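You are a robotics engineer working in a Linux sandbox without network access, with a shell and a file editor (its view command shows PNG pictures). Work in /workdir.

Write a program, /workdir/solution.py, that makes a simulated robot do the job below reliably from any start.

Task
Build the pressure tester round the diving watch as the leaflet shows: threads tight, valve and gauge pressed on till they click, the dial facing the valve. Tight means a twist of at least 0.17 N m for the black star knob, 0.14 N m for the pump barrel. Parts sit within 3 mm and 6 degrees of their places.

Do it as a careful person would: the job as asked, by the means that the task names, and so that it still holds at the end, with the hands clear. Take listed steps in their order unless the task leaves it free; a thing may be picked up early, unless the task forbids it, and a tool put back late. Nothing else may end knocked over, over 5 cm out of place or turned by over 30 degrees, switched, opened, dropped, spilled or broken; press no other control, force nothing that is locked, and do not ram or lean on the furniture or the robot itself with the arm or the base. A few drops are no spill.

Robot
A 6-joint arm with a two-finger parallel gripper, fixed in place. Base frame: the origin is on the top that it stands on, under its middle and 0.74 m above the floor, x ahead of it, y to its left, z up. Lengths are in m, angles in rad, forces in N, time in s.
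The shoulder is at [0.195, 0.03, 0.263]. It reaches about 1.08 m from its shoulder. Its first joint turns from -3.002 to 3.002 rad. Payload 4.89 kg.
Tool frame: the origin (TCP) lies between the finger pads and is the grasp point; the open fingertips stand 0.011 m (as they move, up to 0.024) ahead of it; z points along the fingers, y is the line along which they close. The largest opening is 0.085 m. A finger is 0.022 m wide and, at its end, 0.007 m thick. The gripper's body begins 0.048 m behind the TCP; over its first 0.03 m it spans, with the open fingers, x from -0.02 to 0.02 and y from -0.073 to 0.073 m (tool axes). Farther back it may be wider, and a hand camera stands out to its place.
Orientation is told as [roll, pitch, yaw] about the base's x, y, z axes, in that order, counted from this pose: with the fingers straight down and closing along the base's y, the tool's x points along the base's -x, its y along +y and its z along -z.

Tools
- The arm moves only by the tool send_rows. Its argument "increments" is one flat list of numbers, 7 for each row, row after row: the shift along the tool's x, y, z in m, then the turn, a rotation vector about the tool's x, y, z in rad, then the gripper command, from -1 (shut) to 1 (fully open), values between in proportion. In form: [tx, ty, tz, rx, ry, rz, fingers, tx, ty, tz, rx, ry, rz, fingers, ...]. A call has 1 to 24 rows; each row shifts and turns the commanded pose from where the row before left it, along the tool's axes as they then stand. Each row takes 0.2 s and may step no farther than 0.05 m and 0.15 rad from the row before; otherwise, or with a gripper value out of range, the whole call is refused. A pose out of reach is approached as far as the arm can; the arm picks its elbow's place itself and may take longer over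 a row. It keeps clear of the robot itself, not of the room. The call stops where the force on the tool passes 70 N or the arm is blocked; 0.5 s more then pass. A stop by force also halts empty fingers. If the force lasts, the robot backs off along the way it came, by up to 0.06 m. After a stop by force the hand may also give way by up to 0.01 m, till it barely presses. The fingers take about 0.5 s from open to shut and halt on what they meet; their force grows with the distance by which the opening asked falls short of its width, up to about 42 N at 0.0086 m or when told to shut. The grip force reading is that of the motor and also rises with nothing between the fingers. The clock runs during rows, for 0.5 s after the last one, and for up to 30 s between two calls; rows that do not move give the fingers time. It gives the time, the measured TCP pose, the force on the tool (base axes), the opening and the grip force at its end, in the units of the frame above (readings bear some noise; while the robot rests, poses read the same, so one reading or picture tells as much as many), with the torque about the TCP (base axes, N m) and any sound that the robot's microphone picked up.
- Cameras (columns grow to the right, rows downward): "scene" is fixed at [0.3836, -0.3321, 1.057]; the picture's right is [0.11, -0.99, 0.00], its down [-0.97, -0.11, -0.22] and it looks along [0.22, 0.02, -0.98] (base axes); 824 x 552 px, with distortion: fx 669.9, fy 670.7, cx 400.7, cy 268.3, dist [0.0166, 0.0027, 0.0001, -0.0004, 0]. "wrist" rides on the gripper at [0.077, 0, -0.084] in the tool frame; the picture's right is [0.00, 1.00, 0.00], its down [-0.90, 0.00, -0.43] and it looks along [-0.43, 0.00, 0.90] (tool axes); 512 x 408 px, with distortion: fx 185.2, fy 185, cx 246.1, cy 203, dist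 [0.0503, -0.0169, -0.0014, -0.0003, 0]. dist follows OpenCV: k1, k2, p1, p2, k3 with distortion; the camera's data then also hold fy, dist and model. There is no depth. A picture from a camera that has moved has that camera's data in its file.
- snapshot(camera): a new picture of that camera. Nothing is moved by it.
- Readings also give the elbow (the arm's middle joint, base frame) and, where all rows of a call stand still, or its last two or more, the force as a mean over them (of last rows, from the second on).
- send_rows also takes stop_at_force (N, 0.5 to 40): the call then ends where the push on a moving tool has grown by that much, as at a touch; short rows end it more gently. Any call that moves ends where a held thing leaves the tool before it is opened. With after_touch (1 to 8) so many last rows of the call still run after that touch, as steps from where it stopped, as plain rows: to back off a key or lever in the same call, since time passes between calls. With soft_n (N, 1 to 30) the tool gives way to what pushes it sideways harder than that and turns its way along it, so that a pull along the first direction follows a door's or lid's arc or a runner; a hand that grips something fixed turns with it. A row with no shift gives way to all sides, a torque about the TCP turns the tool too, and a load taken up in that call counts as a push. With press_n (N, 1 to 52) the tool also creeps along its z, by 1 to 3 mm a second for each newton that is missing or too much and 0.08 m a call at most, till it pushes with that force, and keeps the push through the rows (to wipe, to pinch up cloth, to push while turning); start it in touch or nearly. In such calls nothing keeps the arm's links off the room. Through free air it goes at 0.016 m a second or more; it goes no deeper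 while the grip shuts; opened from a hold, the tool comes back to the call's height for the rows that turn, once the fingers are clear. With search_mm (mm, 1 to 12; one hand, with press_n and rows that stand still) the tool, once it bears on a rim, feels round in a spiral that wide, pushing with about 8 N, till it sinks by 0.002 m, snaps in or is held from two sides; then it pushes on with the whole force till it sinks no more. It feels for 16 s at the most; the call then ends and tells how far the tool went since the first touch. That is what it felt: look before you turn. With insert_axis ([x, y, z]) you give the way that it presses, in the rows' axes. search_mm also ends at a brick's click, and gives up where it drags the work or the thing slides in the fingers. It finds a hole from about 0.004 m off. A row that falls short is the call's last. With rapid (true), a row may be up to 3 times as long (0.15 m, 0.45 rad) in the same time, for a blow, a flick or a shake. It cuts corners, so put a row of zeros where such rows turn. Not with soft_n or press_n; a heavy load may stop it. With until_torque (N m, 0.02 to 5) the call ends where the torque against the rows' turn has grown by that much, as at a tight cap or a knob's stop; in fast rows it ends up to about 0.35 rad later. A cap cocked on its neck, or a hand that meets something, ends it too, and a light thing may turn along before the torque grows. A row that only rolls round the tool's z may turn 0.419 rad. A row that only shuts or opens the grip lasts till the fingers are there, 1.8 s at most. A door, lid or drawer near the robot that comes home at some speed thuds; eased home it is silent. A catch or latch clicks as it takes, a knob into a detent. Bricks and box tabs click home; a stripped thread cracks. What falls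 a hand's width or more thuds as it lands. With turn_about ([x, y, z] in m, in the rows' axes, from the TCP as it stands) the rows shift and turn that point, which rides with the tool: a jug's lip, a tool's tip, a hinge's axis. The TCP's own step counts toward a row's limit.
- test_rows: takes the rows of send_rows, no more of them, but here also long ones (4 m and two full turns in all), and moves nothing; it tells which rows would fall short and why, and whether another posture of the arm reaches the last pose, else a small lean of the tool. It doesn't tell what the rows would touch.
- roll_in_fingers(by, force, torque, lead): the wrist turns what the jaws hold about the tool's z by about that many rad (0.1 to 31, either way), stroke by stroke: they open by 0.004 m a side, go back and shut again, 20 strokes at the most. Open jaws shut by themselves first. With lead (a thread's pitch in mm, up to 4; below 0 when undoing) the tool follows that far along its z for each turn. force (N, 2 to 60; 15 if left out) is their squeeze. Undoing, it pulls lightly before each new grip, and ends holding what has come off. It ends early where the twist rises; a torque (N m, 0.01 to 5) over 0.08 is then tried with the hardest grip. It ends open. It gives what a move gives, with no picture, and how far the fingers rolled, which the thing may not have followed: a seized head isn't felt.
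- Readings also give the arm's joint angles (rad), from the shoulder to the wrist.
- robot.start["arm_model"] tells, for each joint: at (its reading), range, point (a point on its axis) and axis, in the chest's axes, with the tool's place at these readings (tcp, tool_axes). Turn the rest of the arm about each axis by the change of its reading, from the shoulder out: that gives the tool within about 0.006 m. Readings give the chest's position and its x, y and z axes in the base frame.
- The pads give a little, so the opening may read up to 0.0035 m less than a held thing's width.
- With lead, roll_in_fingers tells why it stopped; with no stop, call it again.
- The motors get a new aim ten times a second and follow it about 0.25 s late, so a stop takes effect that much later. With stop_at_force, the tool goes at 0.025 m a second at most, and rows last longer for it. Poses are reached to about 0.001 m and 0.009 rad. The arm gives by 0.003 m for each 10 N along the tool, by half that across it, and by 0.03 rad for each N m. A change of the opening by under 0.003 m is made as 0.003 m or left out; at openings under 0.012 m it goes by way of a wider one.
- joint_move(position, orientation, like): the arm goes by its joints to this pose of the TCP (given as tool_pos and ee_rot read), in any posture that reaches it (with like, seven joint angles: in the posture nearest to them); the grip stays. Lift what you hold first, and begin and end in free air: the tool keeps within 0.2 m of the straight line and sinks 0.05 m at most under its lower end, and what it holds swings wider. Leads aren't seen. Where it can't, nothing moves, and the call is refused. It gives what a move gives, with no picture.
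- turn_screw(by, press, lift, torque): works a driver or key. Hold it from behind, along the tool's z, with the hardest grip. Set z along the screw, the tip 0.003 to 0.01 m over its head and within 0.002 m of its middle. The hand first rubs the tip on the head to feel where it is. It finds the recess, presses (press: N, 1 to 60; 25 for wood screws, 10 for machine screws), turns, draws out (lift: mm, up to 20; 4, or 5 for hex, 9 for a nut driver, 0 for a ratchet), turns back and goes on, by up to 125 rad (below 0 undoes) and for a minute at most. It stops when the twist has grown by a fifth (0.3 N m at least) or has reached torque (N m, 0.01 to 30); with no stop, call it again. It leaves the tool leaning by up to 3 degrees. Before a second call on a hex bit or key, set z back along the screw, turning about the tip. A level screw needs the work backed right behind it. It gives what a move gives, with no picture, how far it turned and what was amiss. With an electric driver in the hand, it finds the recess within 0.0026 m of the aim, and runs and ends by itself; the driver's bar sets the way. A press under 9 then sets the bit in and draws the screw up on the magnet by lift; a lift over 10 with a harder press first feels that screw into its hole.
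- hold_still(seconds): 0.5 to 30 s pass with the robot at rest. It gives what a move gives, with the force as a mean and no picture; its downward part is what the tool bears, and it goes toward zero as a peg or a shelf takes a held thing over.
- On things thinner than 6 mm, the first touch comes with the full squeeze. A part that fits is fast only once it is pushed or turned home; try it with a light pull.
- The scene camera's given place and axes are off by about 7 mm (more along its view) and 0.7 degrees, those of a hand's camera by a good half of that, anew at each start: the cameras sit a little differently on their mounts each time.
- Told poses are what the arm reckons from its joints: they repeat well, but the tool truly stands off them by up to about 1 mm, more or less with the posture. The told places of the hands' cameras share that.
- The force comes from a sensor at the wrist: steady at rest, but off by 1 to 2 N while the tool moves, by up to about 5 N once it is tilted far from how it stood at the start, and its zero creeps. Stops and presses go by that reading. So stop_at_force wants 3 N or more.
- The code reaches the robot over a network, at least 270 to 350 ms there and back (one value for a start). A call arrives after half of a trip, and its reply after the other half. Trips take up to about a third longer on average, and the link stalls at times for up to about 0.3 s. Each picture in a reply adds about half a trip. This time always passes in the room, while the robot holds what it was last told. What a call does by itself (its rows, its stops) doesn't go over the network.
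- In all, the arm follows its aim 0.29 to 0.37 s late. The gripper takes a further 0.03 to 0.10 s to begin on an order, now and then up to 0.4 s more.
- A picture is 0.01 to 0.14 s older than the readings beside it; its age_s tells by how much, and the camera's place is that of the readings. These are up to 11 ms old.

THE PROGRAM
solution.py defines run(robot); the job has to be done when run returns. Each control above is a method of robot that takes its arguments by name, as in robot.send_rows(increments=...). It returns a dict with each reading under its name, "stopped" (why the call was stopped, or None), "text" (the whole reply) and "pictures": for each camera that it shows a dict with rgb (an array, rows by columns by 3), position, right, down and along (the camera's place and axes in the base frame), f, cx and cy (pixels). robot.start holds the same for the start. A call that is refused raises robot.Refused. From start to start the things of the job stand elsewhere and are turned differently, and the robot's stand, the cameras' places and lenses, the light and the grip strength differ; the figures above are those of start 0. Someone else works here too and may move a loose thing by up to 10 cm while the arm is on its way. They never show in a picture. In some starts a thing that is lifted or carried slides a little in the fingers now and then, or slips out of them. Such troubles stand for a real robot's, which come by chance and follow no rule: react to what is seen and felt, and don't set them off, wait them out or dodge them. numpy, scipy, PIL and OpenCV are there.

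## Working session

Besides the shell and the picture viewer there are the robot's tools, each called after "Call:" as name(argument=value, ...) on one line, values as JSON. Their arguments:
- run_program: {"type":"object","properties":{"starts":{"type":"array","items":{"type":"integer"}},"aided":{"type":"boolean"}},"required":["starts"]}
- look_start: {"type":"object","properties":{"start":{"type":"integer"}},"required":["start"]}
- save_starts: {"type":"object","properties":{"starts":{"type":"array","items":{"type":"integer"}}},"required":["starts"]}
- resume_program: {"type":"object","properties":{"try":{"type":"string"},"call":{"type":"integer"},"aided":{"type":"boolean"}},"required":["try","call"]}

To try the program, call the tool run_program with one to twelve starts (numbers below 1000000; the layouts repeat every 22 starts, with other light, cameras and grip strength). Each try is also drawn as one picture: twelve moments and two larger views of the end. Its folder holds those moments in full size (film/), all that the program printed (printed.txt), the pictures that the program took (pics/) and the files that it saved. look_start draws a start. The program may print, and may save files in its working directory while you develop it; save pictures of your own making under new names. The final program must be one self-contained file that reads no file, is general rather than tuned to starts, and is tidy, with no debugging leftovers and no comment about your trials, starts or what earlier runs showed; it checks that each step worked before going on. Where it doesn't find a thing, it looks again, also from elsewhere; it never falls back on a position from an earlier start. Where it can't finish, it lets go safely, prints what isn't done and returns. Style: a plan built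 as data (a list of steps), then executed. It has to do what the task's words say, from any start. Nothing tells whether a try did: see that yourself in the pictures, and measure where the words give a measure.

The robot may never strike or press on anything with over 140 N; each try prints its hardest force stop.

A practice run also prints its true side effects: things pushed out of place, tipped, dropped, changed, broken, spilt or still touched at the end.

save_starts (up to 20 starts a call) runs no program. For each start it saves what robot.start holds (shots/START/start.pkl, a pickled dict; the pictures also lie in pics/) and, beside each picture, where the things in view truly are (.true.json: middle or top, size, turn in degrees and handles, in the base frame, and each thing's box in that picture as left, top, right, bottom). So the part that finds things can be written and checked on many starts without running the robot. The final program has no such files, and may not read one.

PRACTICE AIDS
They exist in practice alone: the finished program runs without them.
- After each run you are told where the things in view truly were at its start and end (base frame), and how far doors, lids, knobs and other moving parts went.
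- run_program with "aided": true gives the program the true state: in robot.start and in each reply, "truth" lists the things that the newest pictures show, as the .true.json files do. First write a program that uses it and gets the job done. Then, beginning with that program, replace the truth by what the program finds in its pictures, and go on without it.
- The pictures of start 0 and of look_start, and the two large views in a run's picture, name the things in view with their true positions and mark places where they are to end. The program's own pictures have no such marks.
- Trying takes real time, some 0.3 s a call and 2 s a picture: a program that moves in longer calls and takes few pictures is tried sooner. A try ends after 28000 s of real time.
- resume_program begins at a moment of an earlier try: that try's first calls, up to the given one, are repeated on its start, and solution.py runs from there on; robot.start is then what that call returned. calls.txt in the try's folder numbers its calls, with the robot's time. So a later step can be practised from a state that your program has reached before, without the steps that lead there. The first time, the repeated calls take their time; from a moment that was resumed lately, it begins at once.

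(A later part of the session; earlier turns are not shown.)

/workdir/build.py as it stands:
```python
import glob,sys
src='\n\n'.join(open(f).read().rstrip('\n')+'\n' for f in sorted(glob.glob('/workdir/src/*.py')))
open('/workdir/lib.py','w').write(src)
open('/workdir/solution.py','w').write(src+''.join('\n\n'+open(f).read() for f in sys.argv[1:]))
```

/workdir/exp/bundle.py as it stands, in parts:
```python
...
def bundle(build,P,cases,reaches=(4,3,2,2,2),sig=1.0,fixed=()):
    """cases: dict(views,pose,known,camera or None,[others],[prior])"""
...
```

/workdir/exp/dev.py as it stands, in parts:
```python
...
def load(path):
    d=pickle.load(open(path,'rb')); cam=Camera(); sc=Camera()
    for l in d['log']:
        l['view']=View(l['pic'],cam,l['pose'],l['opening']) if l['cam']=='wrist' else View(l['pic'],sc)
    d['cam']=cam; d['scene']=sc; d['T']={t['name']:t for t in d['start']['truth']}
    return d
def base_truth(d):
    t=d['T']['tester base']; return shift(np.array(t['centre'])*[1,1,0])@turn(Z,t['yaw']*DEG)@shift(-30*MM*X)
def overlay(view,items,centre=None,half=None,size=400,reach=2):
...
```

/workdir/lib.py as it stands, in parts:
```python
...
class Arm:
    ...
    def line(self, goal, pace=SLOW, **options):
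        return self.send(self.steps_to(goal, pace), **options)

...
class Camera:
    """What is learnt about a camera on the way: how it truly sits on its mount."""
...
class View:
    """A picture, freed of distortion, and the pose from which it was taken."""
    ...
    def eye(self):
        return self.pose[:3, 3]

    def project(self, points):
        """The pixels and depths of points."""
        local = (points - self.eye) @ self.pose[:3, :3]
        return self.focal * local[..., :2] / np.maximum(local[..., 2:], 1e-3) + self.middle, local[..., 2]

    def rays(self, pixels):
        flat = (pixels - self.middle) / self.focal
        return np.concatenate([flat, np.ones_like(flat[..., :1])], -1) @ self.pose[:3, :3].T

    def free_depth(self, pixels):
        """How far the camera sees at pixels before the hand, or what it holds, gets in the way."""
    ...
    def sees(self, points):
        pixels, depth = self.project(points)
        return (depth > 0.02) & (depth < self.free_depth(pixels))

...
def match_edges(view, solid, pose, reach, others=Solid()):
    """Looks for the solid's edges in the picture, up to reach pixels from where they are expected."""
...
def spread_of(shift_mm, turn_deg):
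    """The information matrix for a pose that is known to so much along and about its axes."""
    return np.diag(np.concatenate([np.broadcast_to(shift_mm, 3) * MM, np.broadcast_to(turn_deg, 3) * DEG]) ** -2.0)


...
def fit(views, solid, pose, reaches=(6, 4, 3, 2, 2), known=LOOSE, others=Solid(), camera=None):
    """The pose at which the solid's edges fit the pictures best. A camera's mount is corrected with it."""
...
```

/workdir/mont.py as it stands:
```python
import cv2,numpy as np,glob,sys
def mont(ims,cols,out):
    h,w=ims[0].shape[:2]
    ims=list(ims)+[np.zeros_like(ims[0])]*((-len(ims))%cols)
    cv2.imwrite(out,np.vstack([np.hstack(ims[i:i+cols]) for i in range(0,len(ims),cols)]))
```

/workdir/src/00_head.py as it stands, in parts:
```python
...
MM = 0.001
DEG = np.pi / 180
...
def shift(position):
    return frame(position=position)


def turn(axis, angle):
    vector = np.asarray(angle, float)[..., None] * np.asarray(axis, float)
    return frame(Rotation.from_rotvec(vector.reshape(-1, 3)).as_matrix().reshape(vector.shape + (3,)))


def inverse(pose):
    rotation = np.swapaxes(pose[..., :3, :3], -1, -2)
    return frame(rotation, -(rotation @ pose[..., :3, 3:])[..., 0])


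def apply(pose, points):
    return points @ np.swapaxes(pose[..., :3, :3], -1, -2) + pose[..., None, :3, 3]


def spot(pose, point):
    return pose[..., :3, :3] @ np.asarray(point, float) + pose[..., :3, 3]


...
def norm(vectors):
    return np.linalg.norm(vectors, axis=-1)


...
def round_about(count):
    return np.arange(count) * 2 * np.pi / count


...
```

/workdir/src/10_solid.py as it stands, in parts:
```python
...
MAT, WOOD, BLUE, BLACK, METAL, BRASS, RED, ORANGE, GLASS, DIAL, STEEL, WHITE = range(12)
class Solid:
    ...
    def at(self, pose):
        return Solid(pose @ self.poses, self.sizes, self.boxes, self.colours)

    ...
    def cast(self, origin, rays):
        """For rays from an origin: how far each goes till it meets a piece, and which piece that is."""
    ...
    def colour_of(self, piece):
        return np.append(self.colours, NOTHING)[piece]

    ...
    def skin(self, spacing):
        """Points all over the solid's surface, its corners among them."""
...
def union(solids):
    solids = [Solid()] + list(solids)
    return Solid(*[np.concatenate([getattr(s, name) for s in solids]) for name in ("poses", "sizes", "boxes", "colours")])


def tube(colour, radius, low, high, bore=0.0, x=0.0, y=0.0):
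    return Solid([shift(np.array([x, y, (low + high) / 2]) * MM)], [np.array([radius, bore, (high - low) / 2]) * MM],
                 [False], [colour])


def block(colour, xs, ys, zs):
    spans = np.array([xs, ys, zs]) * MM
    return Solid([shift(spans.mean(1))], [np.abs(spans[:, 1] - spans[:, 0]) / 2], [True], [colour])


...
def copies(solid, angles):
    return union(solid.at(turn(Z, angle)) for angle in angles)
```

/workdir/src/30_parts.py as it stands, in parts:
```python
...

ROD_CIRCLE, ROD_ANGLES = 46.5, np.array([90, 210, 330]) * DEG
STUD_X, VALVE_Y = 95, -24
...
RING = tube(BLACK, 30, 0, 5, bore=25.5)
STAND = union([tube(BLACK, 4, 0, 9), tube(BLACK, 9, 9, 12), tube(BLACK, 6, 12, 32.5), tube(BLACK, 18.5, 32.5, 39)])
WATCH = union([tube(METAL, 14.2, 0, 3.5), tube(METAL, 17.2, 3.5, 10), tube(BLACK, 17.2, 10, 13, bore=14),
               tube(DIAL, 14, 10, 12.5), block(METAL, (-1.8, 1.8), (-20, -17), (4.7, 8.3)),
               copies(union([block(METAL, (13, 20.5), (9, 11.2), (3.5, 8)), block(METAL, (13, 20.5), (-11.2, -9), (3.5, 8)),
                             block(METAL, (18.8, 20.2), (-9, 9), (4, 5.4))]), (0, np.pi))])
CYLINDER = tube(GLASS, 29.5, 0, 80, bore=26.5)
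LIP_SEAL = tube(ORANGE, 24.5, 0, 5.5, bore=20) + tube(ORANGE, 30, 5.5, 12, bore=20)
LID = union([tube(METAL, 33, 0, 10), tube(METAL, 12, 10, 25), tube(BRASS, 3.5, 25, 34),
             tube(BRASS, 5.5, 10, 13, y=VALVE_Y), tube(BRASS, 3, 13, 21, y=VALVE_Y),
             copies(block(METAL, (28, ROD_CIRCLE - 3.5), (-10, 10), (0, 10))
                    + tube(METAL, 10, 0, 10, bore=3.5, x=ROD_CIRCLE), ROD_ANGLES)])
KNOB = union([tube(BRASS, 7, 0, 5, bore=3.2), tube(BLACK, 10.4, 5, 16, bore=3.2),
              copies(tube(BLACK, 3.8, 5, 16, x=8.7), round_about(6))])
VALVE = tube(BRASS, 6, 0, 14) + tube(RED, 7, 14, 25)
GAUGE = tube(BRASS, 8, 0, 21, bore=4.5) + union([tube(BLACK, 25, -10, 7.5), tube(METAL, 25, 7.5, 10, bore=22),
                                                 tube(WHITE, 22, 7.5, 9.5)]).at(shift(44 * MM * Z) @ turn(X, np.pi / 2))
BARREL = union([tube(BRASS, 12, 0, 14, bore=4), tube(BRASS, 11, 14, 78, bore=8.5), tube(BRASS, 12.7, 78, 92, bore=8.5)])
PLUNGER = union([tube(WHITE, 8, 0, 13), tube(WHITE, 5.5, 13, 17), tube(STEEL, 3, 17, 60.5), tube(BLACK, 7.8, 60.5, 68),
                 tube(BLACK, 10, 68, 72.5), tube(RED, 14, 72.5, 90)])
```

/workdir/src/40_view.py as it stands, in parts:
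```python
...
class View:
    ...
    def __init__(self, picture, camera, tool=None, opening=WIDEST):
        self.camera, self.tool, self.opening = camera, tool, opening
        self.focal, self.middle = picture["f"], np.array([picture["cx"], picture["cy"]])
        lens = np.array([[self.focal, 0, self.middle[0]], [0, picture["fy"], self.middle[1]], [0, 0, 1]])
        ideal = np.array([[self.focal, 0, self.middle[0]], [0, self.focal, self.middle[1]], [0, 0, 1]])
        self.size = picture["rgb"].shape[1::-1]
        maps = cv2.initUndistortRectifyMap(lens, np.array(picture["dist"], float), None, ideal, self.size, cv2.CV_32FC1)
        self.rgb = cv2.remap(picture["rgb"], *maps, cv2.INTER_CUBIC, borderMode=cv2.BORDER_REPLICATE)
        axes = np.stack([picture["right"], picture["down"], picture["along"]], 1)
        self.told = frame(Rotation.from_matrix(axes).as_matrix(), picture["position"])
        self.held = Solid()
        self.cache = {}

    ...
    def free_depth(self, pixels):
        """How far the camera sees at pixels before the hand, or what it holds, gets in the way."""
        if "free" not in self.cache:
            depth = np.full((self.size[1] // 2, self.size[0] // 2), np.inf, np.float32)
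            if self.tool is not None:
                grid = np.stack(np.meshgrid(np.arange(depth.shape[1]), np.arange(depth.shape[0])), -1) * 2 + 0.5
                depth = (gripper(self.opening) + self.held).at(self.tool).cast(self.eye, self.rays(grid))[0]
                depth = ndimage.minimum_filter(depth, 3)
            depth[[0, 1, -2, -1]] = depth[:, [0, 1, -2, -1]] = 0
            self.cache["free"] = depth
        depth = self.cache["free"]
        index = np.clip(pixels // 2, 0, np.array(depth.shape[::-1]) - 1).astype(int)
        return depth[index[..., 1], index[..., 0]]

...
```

```bash
cd /workdir && python3 - <<'EOF'
s=open('src/30_parts.py').read()
a=s.index("ROD_CIRCLE, ROD_ANGLES"); b=s.index("RING = ")
s=s[:a]+'''ROD_CIRCLE, ROD_ANGLES = 46, np.array([90, 210, 330]) * DEG
STUD_X, VALVE_Y = 98.1, -24

BASE = union([block(BLUE, (-64, 124.5), (-61.3, 56.5), (0.5, 21.4)),
              tube(METAL, 25.1, 21.4, 30.3, bore=4.2), tube(BLACK, 4.2, 21.4, 22),
              tube(METAL, 11.8, 21.4, 24.8, x=STUD_X), tube(METAL, 5, 24.8, 32.8, x=STUD_X),
              copies(tube(STEEL, 2.7, 21.4, 132.5, x=ROD_CIRCLE) + tube(METAL, 4.8, 21.4, 25, x=ROD_CIRCLE), ROD_ANGLES)])
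'''+s[b:]
open('src/30_parts.py','w').write(s)
s=open('exp/dev.py').read()
s=s.replace("@shift(-30*MM*X)","@shift([-0.0303,0.0024,0])")
s+='''
def calibrated(s,run='009'):
    import os
    d=load(f'runs/{run}_start{s}/data.pkl'); f=f'runs/{run}_start{s}/cal.pkl'
    if os.path.exists(f): d['cam'].error,d['scene'].error,d['base']=pickle.load(open(f,'rb'))
    else:
        V=[l['view'] for l in d['log'] if l['cam']=='wrist']; K=spread_of((5,5,0.3),(0.05,0.05,2))
        B=fit(V[:6],BASE,base_truth(d),(10,8,6,4,3),known=K,camera=d['cam']); d['base']=fit(V,BASE,B,(3,2,2),known=K,camera=d['cam'])
        pickle.dump((d['cam'].error,d['scene'].error,d['base']),open(f,'wb'))
    d['V']=[l['view'] for l in d['log'] if l['cam']=='wrist']
    return d
SOL={'black seal ring':RING,'watch stand':STAND,'diving watch':WATCH,'clear cylinder':CYLINDER,'orange lip seal':LIP_SEAL,'chamber lid':LID,'pump plunger':PLUNGER,'black star knob':KNOB,'pressure gauge':GAUGE,'red bleed valve':VALVE,'pump barrel':BARREL}
def middle(s):
    p=s.skin(0.002); return (p.min(0)+p.max(0))/2
'''
open('exp/dev.py','w').write(s)
EOF
python3 build.py; cat > exp/t3.py <<'EOF'
from dev import *
for s in range(11):
    d=calibrated(s); out=[]
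    for l in d['log']:
        im=l['view'].rgb.reshape(-1,3)[::7].astype(float); m=(im[:,1]>im[:,0]*1.08)&(im[:,1]>im[:,2]*1.08)&(im[:,1]>60)
        out.append(np.median(im[m],0))
    o=np.array(out); c=np.log(o[:,[0,2]]/o[:,1:2])
    print(s,o[:-1,1].round().astype(int),c[:-1].mean(0),(c[:-1].std(0)*100).round(1),'scene',o[-1],c[-1])
EOF
python3 exp/t3.py
```

```text
0 [188 175 181 175 171 174 180 170 177 170 163 174 186 176] [-0.16 -0.18] [0.2 0.3] scene [136. 162. 136.] [-0.17 -0.17]
1 [182 160 163 163 143 167 172 170 165 171 147 143 150 133] [-0.2  -0.16] [0.5 0.6] scene [146. 177. 152.] [-0.19 -0.15]
2 [176 162 167 168 160 159 159 153 165 152 158 160 165 156 164] [-0.14 -0.24] [0.4 0.5] scene [151. 170. 134.] [-0.12 -0.24]
3 [183 173 158 171 146 152 176 172 173 171 155 146 165 145] [-0.14 -0.22] [0.6 0.9] scene [135. 160. 133.] [-0.17 -0.18]
4 [148 156 170 165 138 147 169 163 174 152 144 144 157 159] [-0.16 -0.24] [0.4 0.8] scene [123. 147. 119.] [-0.18 -0.21]
5 [146 148 150 155 131 150 146 150 157 148 146 136 148 140 155 143] [-0.15 -0.22] [0.5 0.8] scene [139. 163. 132.] [-0.16 -0.21]
6 [180 170 176 184 164 158 170 181 164 165 161 155 166] [-0.17 -0.25] [0.4 0.6] scene [140. 169. 136.] [-0.19 -0.22]
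7 [181 184 169 174 161 170 173 185 198 186 172 167 181 166] [-0.12 -0.19] [0.3 0.2] scene [147. 191. 170.] [-0.26 -0.12]
8 [165 159 150 169 154 178 181 176 160 176 171 163 171 186 153] [-0.17 -0.19] [0.4 0.4] scene [140. 161. 133.] [-0.14 -0.19]
9 [167 180 167 172 143 175 170 176 167 152 165 156] [-0.18 -0.19] [0.3 0.8] scene [168. 204. 172.] [-0.19 -0.17]
10 [157 161 178 172 123 176 143 172 157 160 165 140 150 149 166 142] [-0.16 -0.23] [0.7 1.1] scene [139. 170. 139.] [-0.2 -0.2]
```

```bash
cd /workdir && cat > exp/t4.py <<'EOF'
from dev import *
def quality(V,s,p):
    ms=[m for m in (match_edges(v,s,p,2) for v in V) if m]
    return np.mean(np.concatenate([m.weights*np.exp(-m.offsets**2) for m in ms])) if ms else 0
def nearest(V,c,n):
    V=[v for v in V if v.sees(c[None])[0] and np.all(v.sees(c+0.02*np.vstack([np.eye(3),-np.eye(3)])))]
    return sorted(V,key=lambda v:norm(v.eye-c))[:n]
if __name__=='__main__':
  ims=[]
  for s in range(11):
    d=calibrated(s); out=[]
    for t in d['log'][-1]['truth']:
        if t['name'] not in SOL or 6<t['tilt']<83 or t['tilt']>97: continue
        sol=SOL[t['name']]; c=np.array(t['centre']); V=nearest(d['V'],c,6)
        if len(V)<3: continue
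        if t['tilt']<=6: R=[turn(Z,(t['yaw']+k)*DEG) for k in ((0,90,180,270) if sol in (LID,WATCH) else (0,30) if sol is KNOB else (0,))]
        else: R=[turn(Z,(t['yaw']+k)*DEG)@turn(X,np.pi/2) for k in (0,90,180,270)]
        P=[fit(V,sol,shift(c)@r@shift(-middle(sol)),(3,2,2),known=spread_of(1.5,3)) for r in R]
        q=[quality(V,sol,p) for p in P]; k=int(np.argmax(q)); out.append((t['name'],P[k],q[k]))
        if s==3: ims.append(overlay(V[0],[(sol,P[k])],size=260))
        if s<3: print(t['name'][-6:],k,round(q[k],2),(spot(P[k],middle(sol))-c)/MM,end='; ')
    pickle.dump(out,open(f'runs/009_start{s}/flat.pkl','wb'))
  mont(ims,6,'v/a.png')
EOF
rm -f v/a.png; python3 exp/t4.py
```

```text
l ring 0 0.62 [-0.47 -0.75 -1.5 ];  stand 0 0.51 [ 0.26  0.23 -1.91]; p seal 0 0.68 [ 0.32 -1.   -0.64]; lunger 0 0.44 [-0.03 -0.49 -1.22]; r knob 1 0.69 [-0.26 -0.57 -0.05]; r knob 1 0.64 [-0.21 -0.49 -0.47]; r knob 1 0.57 [ 0.08 -0.6  -0.37];  gauge 0 0.58 [ 0.21 -0.71 -1.54];  valve 2 0.58 [-0.25 -1.08  0.46]; barrel 0 0.48 [ 0.07 -0.97  0.48]; l ring 0 0.52 [ 0.72  0.5  -0.37];  stand 0 0.46 [ 0.81  0.34 -2.8 ];  watch 2 0.48 [ 1.42  0.26 -0.36]; p seal 0 0.62 [ 1.23  0.3  -1.35]; er lid 0 0.5 [ 0.35 -0.44 -2.08]; r knob 1 0.66 [ 1.18  0.24 -1.07]; r knob 1 0.65 [ 1.16  0.1  -0.98]; r knob 1 0.55 [ 0.37  0.75 -1.12];  gauge 0 0.49 [ 0.53 -0.05 -1.56];  valve 3 0.46 [-0.33  0.39 -1.07]; barrel 0 0.51 [ 1.19  0.4  -1.29]; l ring 0 0.67 [ 0.32 -0.36 -1.17];  stand 0 0.52 [ 1.45  0.23 -2.19]; p seal 0 0.73 [ 0.07  0.11 -0.58]; r knob 1 0.65 [ 0.45 -0.51 -1.07];  gauge 0 0.63 [ 1.48 -0.28 -2.14]; barrel 0 0.51 [ 1.24 -0.93 -1.08]; 
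```

View /workdir/v/a.png

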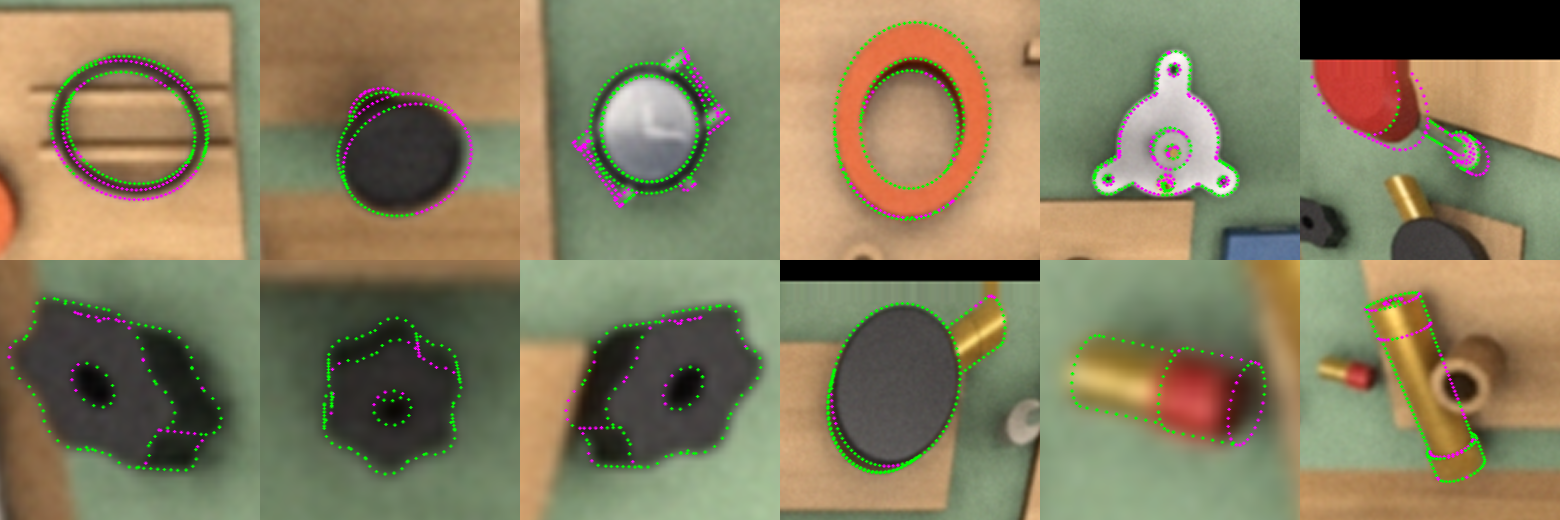

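```bash
cd /workdir && python3 - <<'EOF'
s=open('src/30_parts.py').read()
s=s.replace("(0.5, 21.4)","(1, 22)").replace("21.4, 30.3","22, 31").replace("21.4, 22)","22, 22.5)").replace("21.4, 24.8","22, 25.4").replace("24.8, 32.8","25.4, 33.4").replace("21.4, 132.5","22, 133").replace("21.4, 25,","22, 25.6,")
open('src/30_parts.py','w').write(s)
s=open('src/40_view.py').read()
s=s.replace('''        axes = np.stack([picture["right"]''','''        self.filled = ((maps[0] > 1) & (maps[0] < self.size[0] - 2) & (maps[1] > 1) & (maps[1] < self.size[1] - 2))[::2, ::2]
        axes = np.stack([picture["right"]''')
s=s.replace('''np.full((self.size[1] // 2, self.size[0] // 2), np.inf, np.float32)''','''np.full(self.filled.shape, np.inf, np.float32)''')
s=s.replace('''                depth = ndimage.minimum_filter(depth, 3)
            depth[[0, 1, -2, -1]] = depth[:, [0, 1, -2, -1]] = 0
            self.cache["free"] = depth''','''            self.cache["free"] = ndimage.minimum_filter(np.where(self.filled, depth, 0), 3, mode="constant")''')
open('src/40_view.py','w').write(s)
EOF
python3 build.py; rm runs/009_start*/cal.pkl; python3 exp/t4.py >/dev/null; cat > exp/t5.py <<'EOF'
from bundle import *
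from t4 import nearest,quality
D=[calibrated(s) for s in range(11)]
for d in D:
    for l in d['log']: l['pic']=None
F=[pickle.load(open(f'runs/009_start{s}/flat.pkl','rb')) for s in range(11)]
def cases(name): 
    return [dict(views=nearest(d['V'],spot(p,middle(SOL[n])),8),pose=p,known=spread_of((2,2,1.5),(1,1,10))) for d,f in zip(D,F) for n,p,q in f if n==name and q>0.4]
def go(name,build,**P):
    C=cases(name); print(name,len(C),end=': '); P=bundle(build,P,C,(3,2,2,2,2),sig=1.5); return C,P
go('black seal ring',lambda ro,ri,lo,hi:tube(BLACK,ro,2.5-lo,2.5+lo+hi*0,bore=ri),ro=30,ri=25.5,lo=2,hi=0)
go('watch stand',lambda r,z,r1,z1,r2,z2:union([tube(BLACK,4,0,9),tube(BLACK,r2,9,z2),tube(BLACK,r1,z2,z),tube(BLACK,r,z,z1)]),r=18.5,z=32.5,r1=6,z1=39,r2=9,z2=12)
go('orange lip seal',lambda ro,ri,z,rl:tube(ORANGE,rl,0,z,bore=ri)+tube(ORANGE,ro,z,12,bore=ri),ro=30,ri=20,z=5.5,rl=24.5)
go('clear cylinder',lambda ro,ri,z:tube(GLASS,ro,0,z,bore=ri),ro=29.5,ri=26.5,z=80)
go('chamber lid',lambda R,h,rb,hb,rn,vy,r1,h1,r2,h2,w,rc,rh:union([tube(METAL,R,0,h),tube(METAL,rb,h,hb),tube(BRASS,rn,hb,34),tube(BRASS,r1,h,h1,y=vy),tube(BRASS,r2,h1,h2,y=vy),copies(block(METAL,(28,rc-3.5),(-w,w),(0,h))+tube(METAL,w,0,h,bore=rh,x=rc),ROD_ANGLES)]),R=33,h=10,rb=12,hb=25,rn=3.5,vy=-24,r1=5.5,h1=13,r2=3,h2=21,w=10,rc=46,rh=3.5)
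go('black star knob',lambda rc,rl,x,z0,z1,b:union([tube(BRASS,7,0,z0,bore=3.2),tube(BLACK,rc,z0,z1,bore=b),copies(tube(BLACK,rl,z0,z1,x=x),round_about(6))]),rc=10.4,rl=3.8,x=8.7,z0=5,z1=16,b=3.2)
go('pump barrel',lambda r0,z0,r1,z1,r2,L:union([tube(BRASS,r0,0,z0,bore=4),tube(BRASS,r1,z0,z1,bore=8.5),tube(BRASS,r2,z1,L,bore=8.5)]),r0=12,z0=14,r1=11,z1=78,r2=12.7,L=92)
go('pressure gauge',lambda rs,R,c,b,f:tube(BRASS,rs,0,21,bore=4.5)+union([tube(BLACK,R,b,7.5),tube(METAL,R,7.5,f,bore=22),tube(WHITE,22,7.5,9.5)]).at(shift(c*MM*Z)@turn(X,np.pi/2)),rs=8,R=25,c=44,b=-10,f=10)
go('pump plunger',lambda r,z0,z1,rp,zp:union([tube(WHITE,rp,0,zp),tube(WHITE,5.5,zp,17),tube(STEEL,3,17,60.5),tube(BLACK,7.8,60.5,68),tube(BLACK,10,68,z0),tube(RED,r,z0,z1)]),r=14,z0=72.5,z1=90,rp=8,zp=13)
go('red bleed valve',lambda r0,r1,z,L:tube(BRASS,r0,0,z)+tube(RED,r1,z,L),r0=6,r1=7,z=14,L=25)
go('diving watch',lambda R,rd,z,lx,ly:union([tube(METAL,14.2,0,3.5),tube(METAL,R,3.5,10),tube(BLACK,R,10,z,bore=rd),tube(DIAL,rd,10,z-0.5),block(METAL,(-1.8,1.8),(-20,-17),(4.7,8.3)),copies(union([block(METAL,(13,lx),(ly-1.1,ly+1.1),(3.5,8)),block(METAL,(13,lx),(-ly-1.1,-ly+1.1),(3.5,8)),block(METAL,(lx-1.7,lx-0.3),(-9,9),(4,5.4))]),(0,np.pi))]),R=17.2,rd=14,z=13,lx=20.5,ly=10.1)
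EOF
python3 exp/t5.py
```

```text
black seal ring 11: ro=30.00(0.02) ri=25.19(0.02) lo=0.91(0.03) hi=0.00(1.50) rms 0.339
watch stand 10: r=17.61(0.03) z=31.73(0.14) r1=7.55(0.07) z1=36.85(0.12) r2=8.12(0.06) z2=9.22(0.13) rms 0.357
orange lip seal 11: ro=29.88(0.02) ri=19.83(0.02) z=5.81(0.11) rl=23.74(0.43) rms 0.314
clear cylinder 0: ro=29.50(1.50) ri=26.50(1.50) z=80.00(1.50) rms nan
chamber lid 4: R=34.09(0.05) h=8.03(0.14) rb=11.79(0.08) hb=24.16(0.24) rn=3.41(0.10) vy=-25.64(0.13) r1=5.41(0.13) h1=10.97(0.33) r2=2.81(0.13) h2=18.49(0.43) w=10.18(0.05) rc=45.69(0.08) rh=2.68(0.07) rms 0.332
black star knob 30: rc=11.02(0.03) rl=4.63(0.07) x=7.70(0.08) z0=4.95(0.10) z1=14.66(0.10) b=2.56(0.04) rms 0.308
pump barrel 10: r0=11.59(0.05) z0=12.93(0.11) r1=10.83(0.03) z1=77.67(0.10) r2=12.75(0.05) L=91.78(0.10) rms 0.354
pressure gauge 11: rs=7.66(0.05) R=24.77(0.02) c=43.76(0.07) b=-7.99(0.08) f=7.59(0.09) rms 0.298
pump plunger 7: r=13.66(0.04) z0=71.55(0.22) z1=88.21(0.16) rp=7.19(0.07) zp=11.29(0.21) rms 0.428
red bleed valve 6: r0=5.64(0.08) r1=6.65(0.07) z=13.67(0.16) L=24.16(0.16) rms 0.384
diving watch 5: R=16.56(0.03) rd=13.87(0.03) z=12.79(0.09) lx=19.45(0.06) ly=9.35(0.07) rms 0.459
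numpy/_core/fromnumeric.py:3860: RuntimeWarning: Mean of empty slice.
  return _methods._mean(a, axis=axis, dtype=dtype,
numpy/_core/_methods.py:144: RuntimeWarning: invalid value encountered in scalar divide
  ret = ret.dtype.type(ret / rcount)
```

```bash
cd /workdir && python3 - <<'EOF'
s=open('src/30_parts.py').read()
a=s.index("RING = ")
s=s[:a].replace("98.1, -24","98.1, -25.7")+'''RING = tube(BLACK, 30, 1.5, 3.5, bore=25.2)
STAND = union([tube(BLACK, 4, 0, 9), tube(BLACK, 8.6, 9, 12), tube(BLACK, 6, 12, 33), tube(BLACK, 18, 33, 38.3)])
WATCH = union([tube(METAL, 14.2, 0, 3.5), tube(METAL, 16.7, 3.5, 10), tube(BLACK, 16.7, 10, 12.8, bore=13.9),
               tube(DIAL, 13.9, 10, 12.5), block(METAL, (-1.8, 1.8), (-20, -16.5), (4.7, 8.3)),
               copies(union([block(METAL, (13, 20), (8.5, 10.7), (3.5, 8)), block(METAL, (13, 20), (-10.7, -8.5), (3.5, 8)),
                             block(METAL, (18.3, 19.7), (-8.5, 8.5), (4, 5.4))]), (0, np.pi))])
CYLINDER = tube(GLASS, 29.5, 0, 80, bore=26.5)
LIP_SEAL = tube(ORANGE, 24.3, 0, 5.8, bore=19.9) + tube(ORANGE, 29.9, 5.8, 12, bore=19.9)
LID = union([tube(METAL, 34, 0, 9), tube(METAL, 11.9, 9, 25), tube(BRASS, 3.5, 25, 34),
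             tube(BRASS, 5.4, 9, 12, y=VALVE_Y), tube(BRASS, 2.9, 12, 19.5, y=VALVE_Y),
             copies(block(METAL, (28, ROD_CIRCLE - 3), (-10.1, 10.1), (0, 9))
                    + tube(METAL, 10.1, 0, 9, bore=2.9, x=ROD_CIRCLE), ROD_ANGLES)])
KNOB = union([tube(BRASS, 7, 0, 5, bore=2.8), tube(BLACK, 10.9, 5, 15.4, bore=2.7),
              copies(tube(BLACK, 4.5, 5, 15.4, x=7.9), round_about(6))])
VALVE = tube(BRASS, 5.8, 0, 14) + tube(RED, 6.8, 14, 24.6)
GAUGE = tube(BRASS, 7.8, 0, 21, bore=4.5) + union([tube(BLACK, 24.8, -9, 7.5), tube(METAL, 24.8, 7.5, 9.5, bore=22),
                                                   tube(WHITE, 22, 7.5, 9)]).at(shift(43.9 * MM * Z) @ turn(X, np.pi / 2))
BARREL = union([tube(BRASS, 11.7, 0, 13, bore=5), tube(BRASS, 10.9, 13, 77.7, bore=8.5), tube(BRASS, 12.7, 77.7, 92, bore=8.5)])
PLUNGER = union([tube(WHITE, 7.6, 0, 12.5), tube(WHITE, 5.5, 12.5, 17), tube(STEEL, 3, 17, 60.5), tube(BLACK, 7.8, 60.5, 68),
                 tube(BLACK, 10, 68, 72.5), tube(RED, 13.8, 72.5, 89.3)])
'''
open('src/30_parts.py','w').write(s)
EOF
python3 build.py; sed -i 's/q\[k\]))$/q[k]))/' exp/t4.py; python3 exp/t4.py >/dev/null; cat > exp/t6.py <<'EOF'
from dev import *
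from t4 import nearest
S={}
def feats(v):
    im=v.rgb.reshape(-1,3)[::7].astype(float); m=(im[:,1]>im[:,0]*1.08)&(im[:,1]>im[:,2]*1.08)&(im[:,1]>60)
    x=cv2.GaussianBlur(v.rgb.astype(np.float32),(0,0),0.7)/np.median(im[m],0)*np.array([0.85,1,0.81]); L=np.log(x+0.15)
    return np.stack([L[...,0]-L[...,1],L[...,2]-L[...,1],L.mean(-1)],-1)
names='MAT WOOD BLUE BLACK METAL BRASS RED ORANGE GLASS DIAL STEEL WHITE'.split()
for s in range(11):
    d=calibrated(s); F=pickle.load(open(f'runs/009_start{s}/flat.pkl','rb'))
    W=union([BASE.at(d['base'])]+[SOL[n].at(p) for n,p,q in F if q>0.4 or 'cyl' in n])
    for v in d['V'][4:]:
        g=np.stack(np.meshgrid(np.arange(512),np.arange(408)),-1)[::2,::2].astype(float)
        dep,pc=W.cast(v.eye,v.rays(g)); c=W.colour_of(pc); free=v.free_depth(g)>1; f=feats(v)[::2,::2]
        for k in range(12):
            m=ndimage.binary_erosion((c==k)&free,np.ones((2,2)) if k in (BRASS,RED,STEEL,WHITE) else np.ones((3,3))); S.setdefault(k,[]).append(f[m][::(20 if k==BLUE else 1)])
        r=v.rays(g); P=v.eye+r*(-v.eye[2]/r[...,2:]); loc=apply(inverse(d['B']),P.reshape(-1,3)).reshape(P.shape)
        m=free&ndimage.binary_erosion(c==-1,iterations=2)&(abs(loc[...,0])<0.33)&(loc[...,1]<0.23)&(loc[...,1]>-0.12)&(r[...,2]<0)
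        S.setdefault(-1,[]).append(f[m][::10])
S={k:np.concatenate(v) for k,v in S.items()}; pickle.dump(S,open('exp/colours.pkl','wb'))
ims=[]
for k,x in S.items():
    if len(x)<10: continue
    print(names[k] if k>=0 else 'BG',len(x),np.percentile(x,[3,50,97],axis=0).T.round(2).tolist())
    def h(a,b,ra,rb):
        H=np.histogram2d(b,a,(130,130),(rb,ra))[0]; im=cv2.applyColorMap((np.log1p(H)/np.log1p(H.max())*255).astype(np.uint8),cv2.COLORMAP_INFERNO); im=cv2.resize(im,(260,260),interpolation=0)
        for t in np.arange(-2,2,0.5):
            cv2.line(im,(int((t-ra[0])/(ra[1]-ra[0])*260),0),(int((t-ra[0])/(ra[1]-ra[0])*260),260),(90,90,90) if t else (200,200,200)); cv2.line(im,(0,int((t-rb[0])/(rb[1]-rb[0])*260)),(260,int((t-rb[0])/(rb[1]-rb[0])*260)),(90,90,90) if t else (200,200,200))
        return im
    a=h(x[:,0],x[:,1],(-0.6,1.2),(-1.1,0.7)); cv2.putText(a,names[k] if k>=0 else 'BG',(150,250),0,0.6,(255,255,255)); ims.append(np.hstack([a,h(x[:,0],x[:,2],(-0.6,1.2),(-2,0.8))]))
mont(ims,3,'v/a.png')
EOF
rm -f v/a.png; python3 exp/t6.py 2>&1 | grep -v Warn
```

```text
BLUE 10146 [[-0.3, -0.19, -0.09], [0.13, 0.23, 0.31], [-0.68, -0.19, 0.12]]
BLACK 18357 [[-0.07, 0.02, 0.11], [-0.15, -0.0, 0.02], [-1.23, -0.66, -0.36]]
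METAL 32565 [[-0.04, 0.01, 0.04], [-0.05, 0.0, 0.07], [-0.29, 0.4, 0.62]]
BRASS 12944 [[0.02, 0.2, 0.35], [-0.76, -0.62, -0.19], [-0.67, -0.19, 0.44]]
RED 3440 [[0.22, 0.83, 0.99], [-0.29, -0.11, -0.04], [-0.82, -0.37, -0.05]]
ORANGE 10220 [[0.55, 0.61, 0.7], [-0.45, -0.38, -0.33], [-1.13, -0.21, 0.0]]
GLASS 25697 [[-0.21, -0.02, 0.11], [-0.25, -0.16, -0.09], [-0.29, -0.11, 0.04]]
DIAL 1024 [[-0.22, -0.09, 0.0], [0.02, 0.15, 0.26], [-0.68, -0.35, 0.38]]
STEEL 10024 [[-0.25, -0.07, 0.09], [-0.19, -0.0, 0.28], [-0.56, -0.26, 0.24]]
WHITE 553 [[-0.07, 0.05, 0.19], [-0.26, -0.13, -0.08], [-0.5, -0.02, 0.34]]
BG 117862 [[-0.15, 0.14, 0.22], [-0.33, -0.23, -0.16], [-0.35, 0.07, 0.3]]
```

View /workdir/v/a.png

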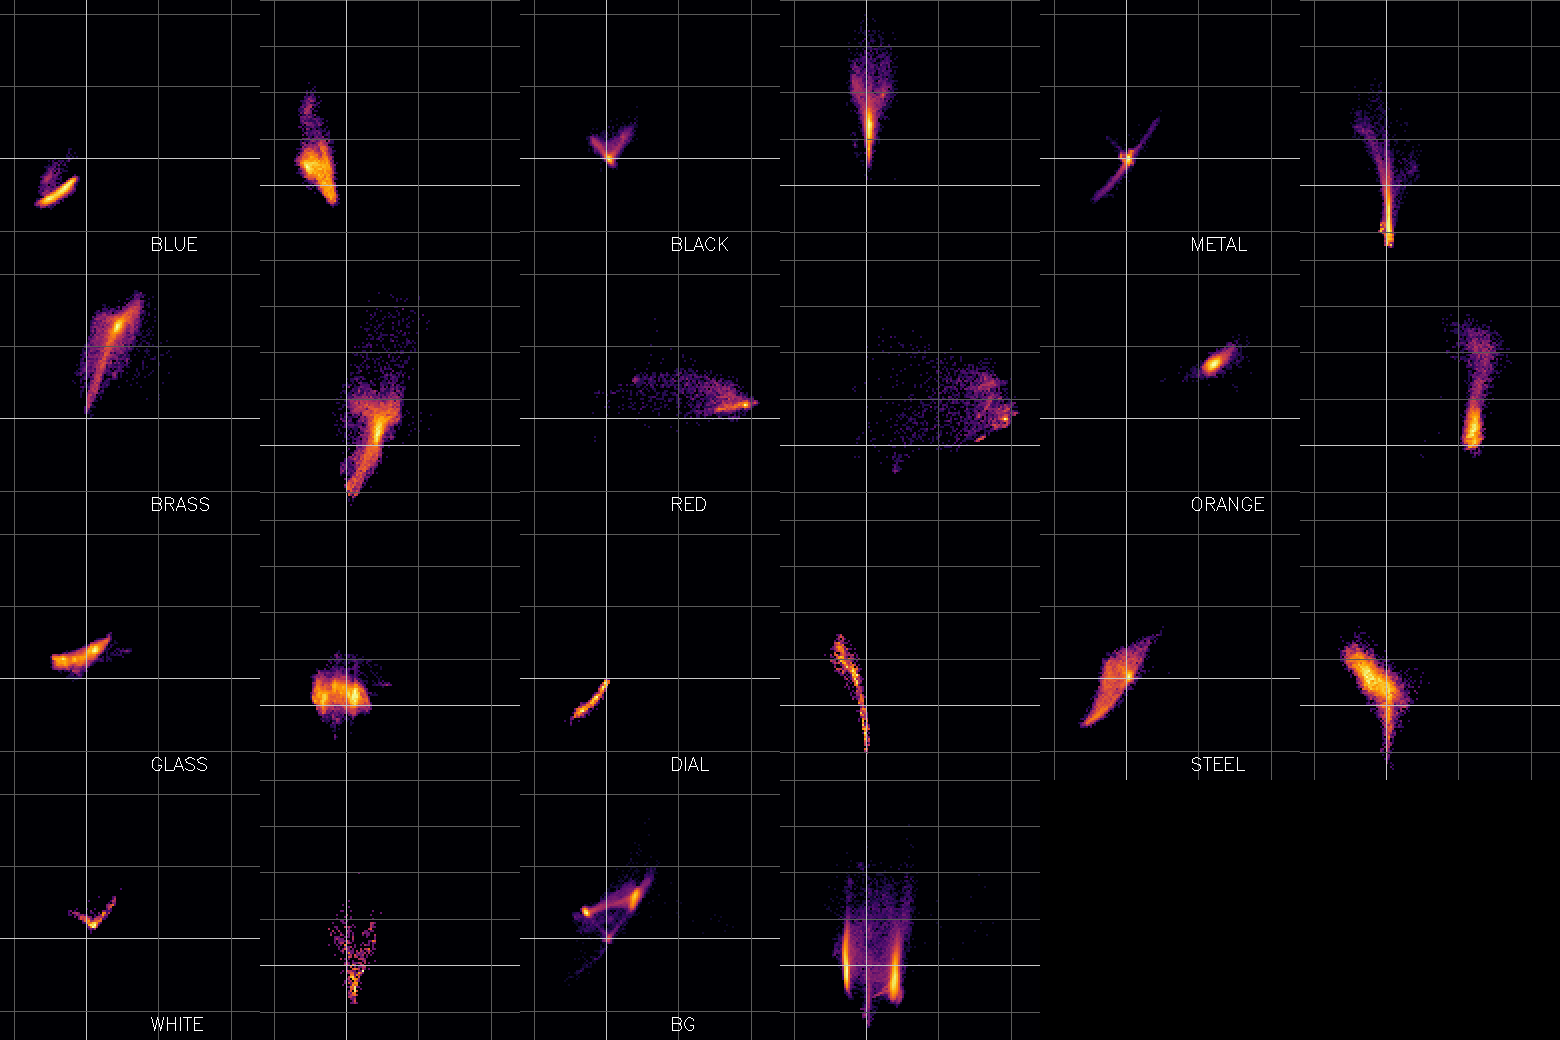

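```bash
cd /workdir && cat > exp/t7.py <<'EOF'
from dev import *
import json
ims=[]
for s in range(22):
    T={}
    for k in (s,s+22):
        for f in glob.glob(f'shots/{k}/pics/*.true.json'):
            for t in json.load(open(f))['things']: T.setdefault(t['name'],t)
    for f in glob.glob(f'runs/009_start{s}/data.pkl'):
        for l in pickle.load(open(f,'rb'))['log']:
            for t in l['truth']: T.setdefault(t['name'],t)
    c=np.array(T['tester base']['centre'])*[1,1,0]; a=np.arctan2(c[1],c[0])/DEG
    th=(-90 if a<-45 else -45 if a<0 else 0 if a<40 else 45); B=shift(c)@turn(Z,th*DEG)
    o=f'{s} b{T["tester base"]["yaw"]-th:.0f}'
    for n,t in T.items():
        if 'board' in n or 'leaflet' in n:
            p=spot(inverse(B),t['centre'])/MM; o+=f' |{n[:4]}{n.split()[-1][0]} {p[0]:.0f},{p[1]:.0f},{t["yaw"]-th:.0f}'
    print(o)
    if s in (0,8,13,20):
        v=View(pickle.load(open(f'shots/{s}/start.pkl','rb'))['pictures']['scene'],Camera())
        u,w=np.meshgrid(np.arange(-700,760,2.),np.arange(480,-360,-2.)); P=apply(B,np.stack([u,w,0*u+8],-1).reshape(-1,3)*MM)
        im=cv2.remap(cv2.cvtColor(v.rgb,cv2.COLOR_RGB2BGR),v.project(P)[0].reshape(u.shape+(2,)).astype(np.float32),None,1)
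        for x in range(0,730,50): im[::4,x]=255
        for y in range(40,420,50): im[y,::4]=255
        ims.append(im)
mont(ims,2,'v/a.png')
EOF
rm -f v/a.png; python3 exp/t7.py
```

```text
0 b90 |knobb -46,224,0 |pumpb 206,132,5 |sealb -291,92,5
1 b0 |knobb 0,133,0 |presl 8,350,0 |sealb -224,68,0 |pumpb 224,68,0
2 b-24 |sealb -257,153,-5 |knobb 1,216,0 |pumpb 236,140,-6 |presl 1,427,0
3 b1 |knobb -9,126,0 |pumpb 215,61,0 |sealb -233,61,0 |presl -9,337,0
4 b0 |sealb -257,23,13 |knobb -25,138,1 |presl 5,347,0 |pumpb 215,83,-1
5 b0 |presl -19,343,1 |sealb -270,82,-2 |knobb 0,133,0 |pumpb 239,73,1
6 b-77 |sealb -225,88,7 |knobb 18,231,0 |presl -11,432,0 |pumpb 234,127,0
7 b0 |sealb -274,26,13 |presl 0,344,0 |knobb -8,122,-2 |pumpb 223,68,0
8 b-114 |knobb 1,194,10 |pumpb 211,76,-2 |sealb -274,85,-25 |presl -30,382,2
9 b0 |knobb -2,129,0 |sealb -226,64,0 |presl 7,339,1
10 b0 |presl 0,344,0 |sealb -224,68,0 |pumpb 224,68,0 |knobb 13,119,2
11 b0 |presl 0,344,0 |sealb -260,86,-4 |knobb -38,128,4
12 b0 |presl 13,334,0 |sealb -234,58,4 |knobb 64,123,4
13 b0 |knobb -38,151,3 |presl 21,340,-1
14 b0 |pumpb 224,68,0 |knobb 0,153,-4
15 b0
16 b-1 |sealb -226,69,0 |presl -1,344,0 |knobb -1,134,0
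17 b0 |pumpb 223,68,0 |knobb -0,133,0 |sealb -232,-11,-10
18 b63 |presl 6,377,0 |sealb -218,101,0
19 b-1 |sealb -285,76,-2 |knobb -11,130,-8
20 b0 |knobb 0,133,0 |presl 0,344,0
21 b0 |presl 0,344,0 |knobb 0,133,0
```

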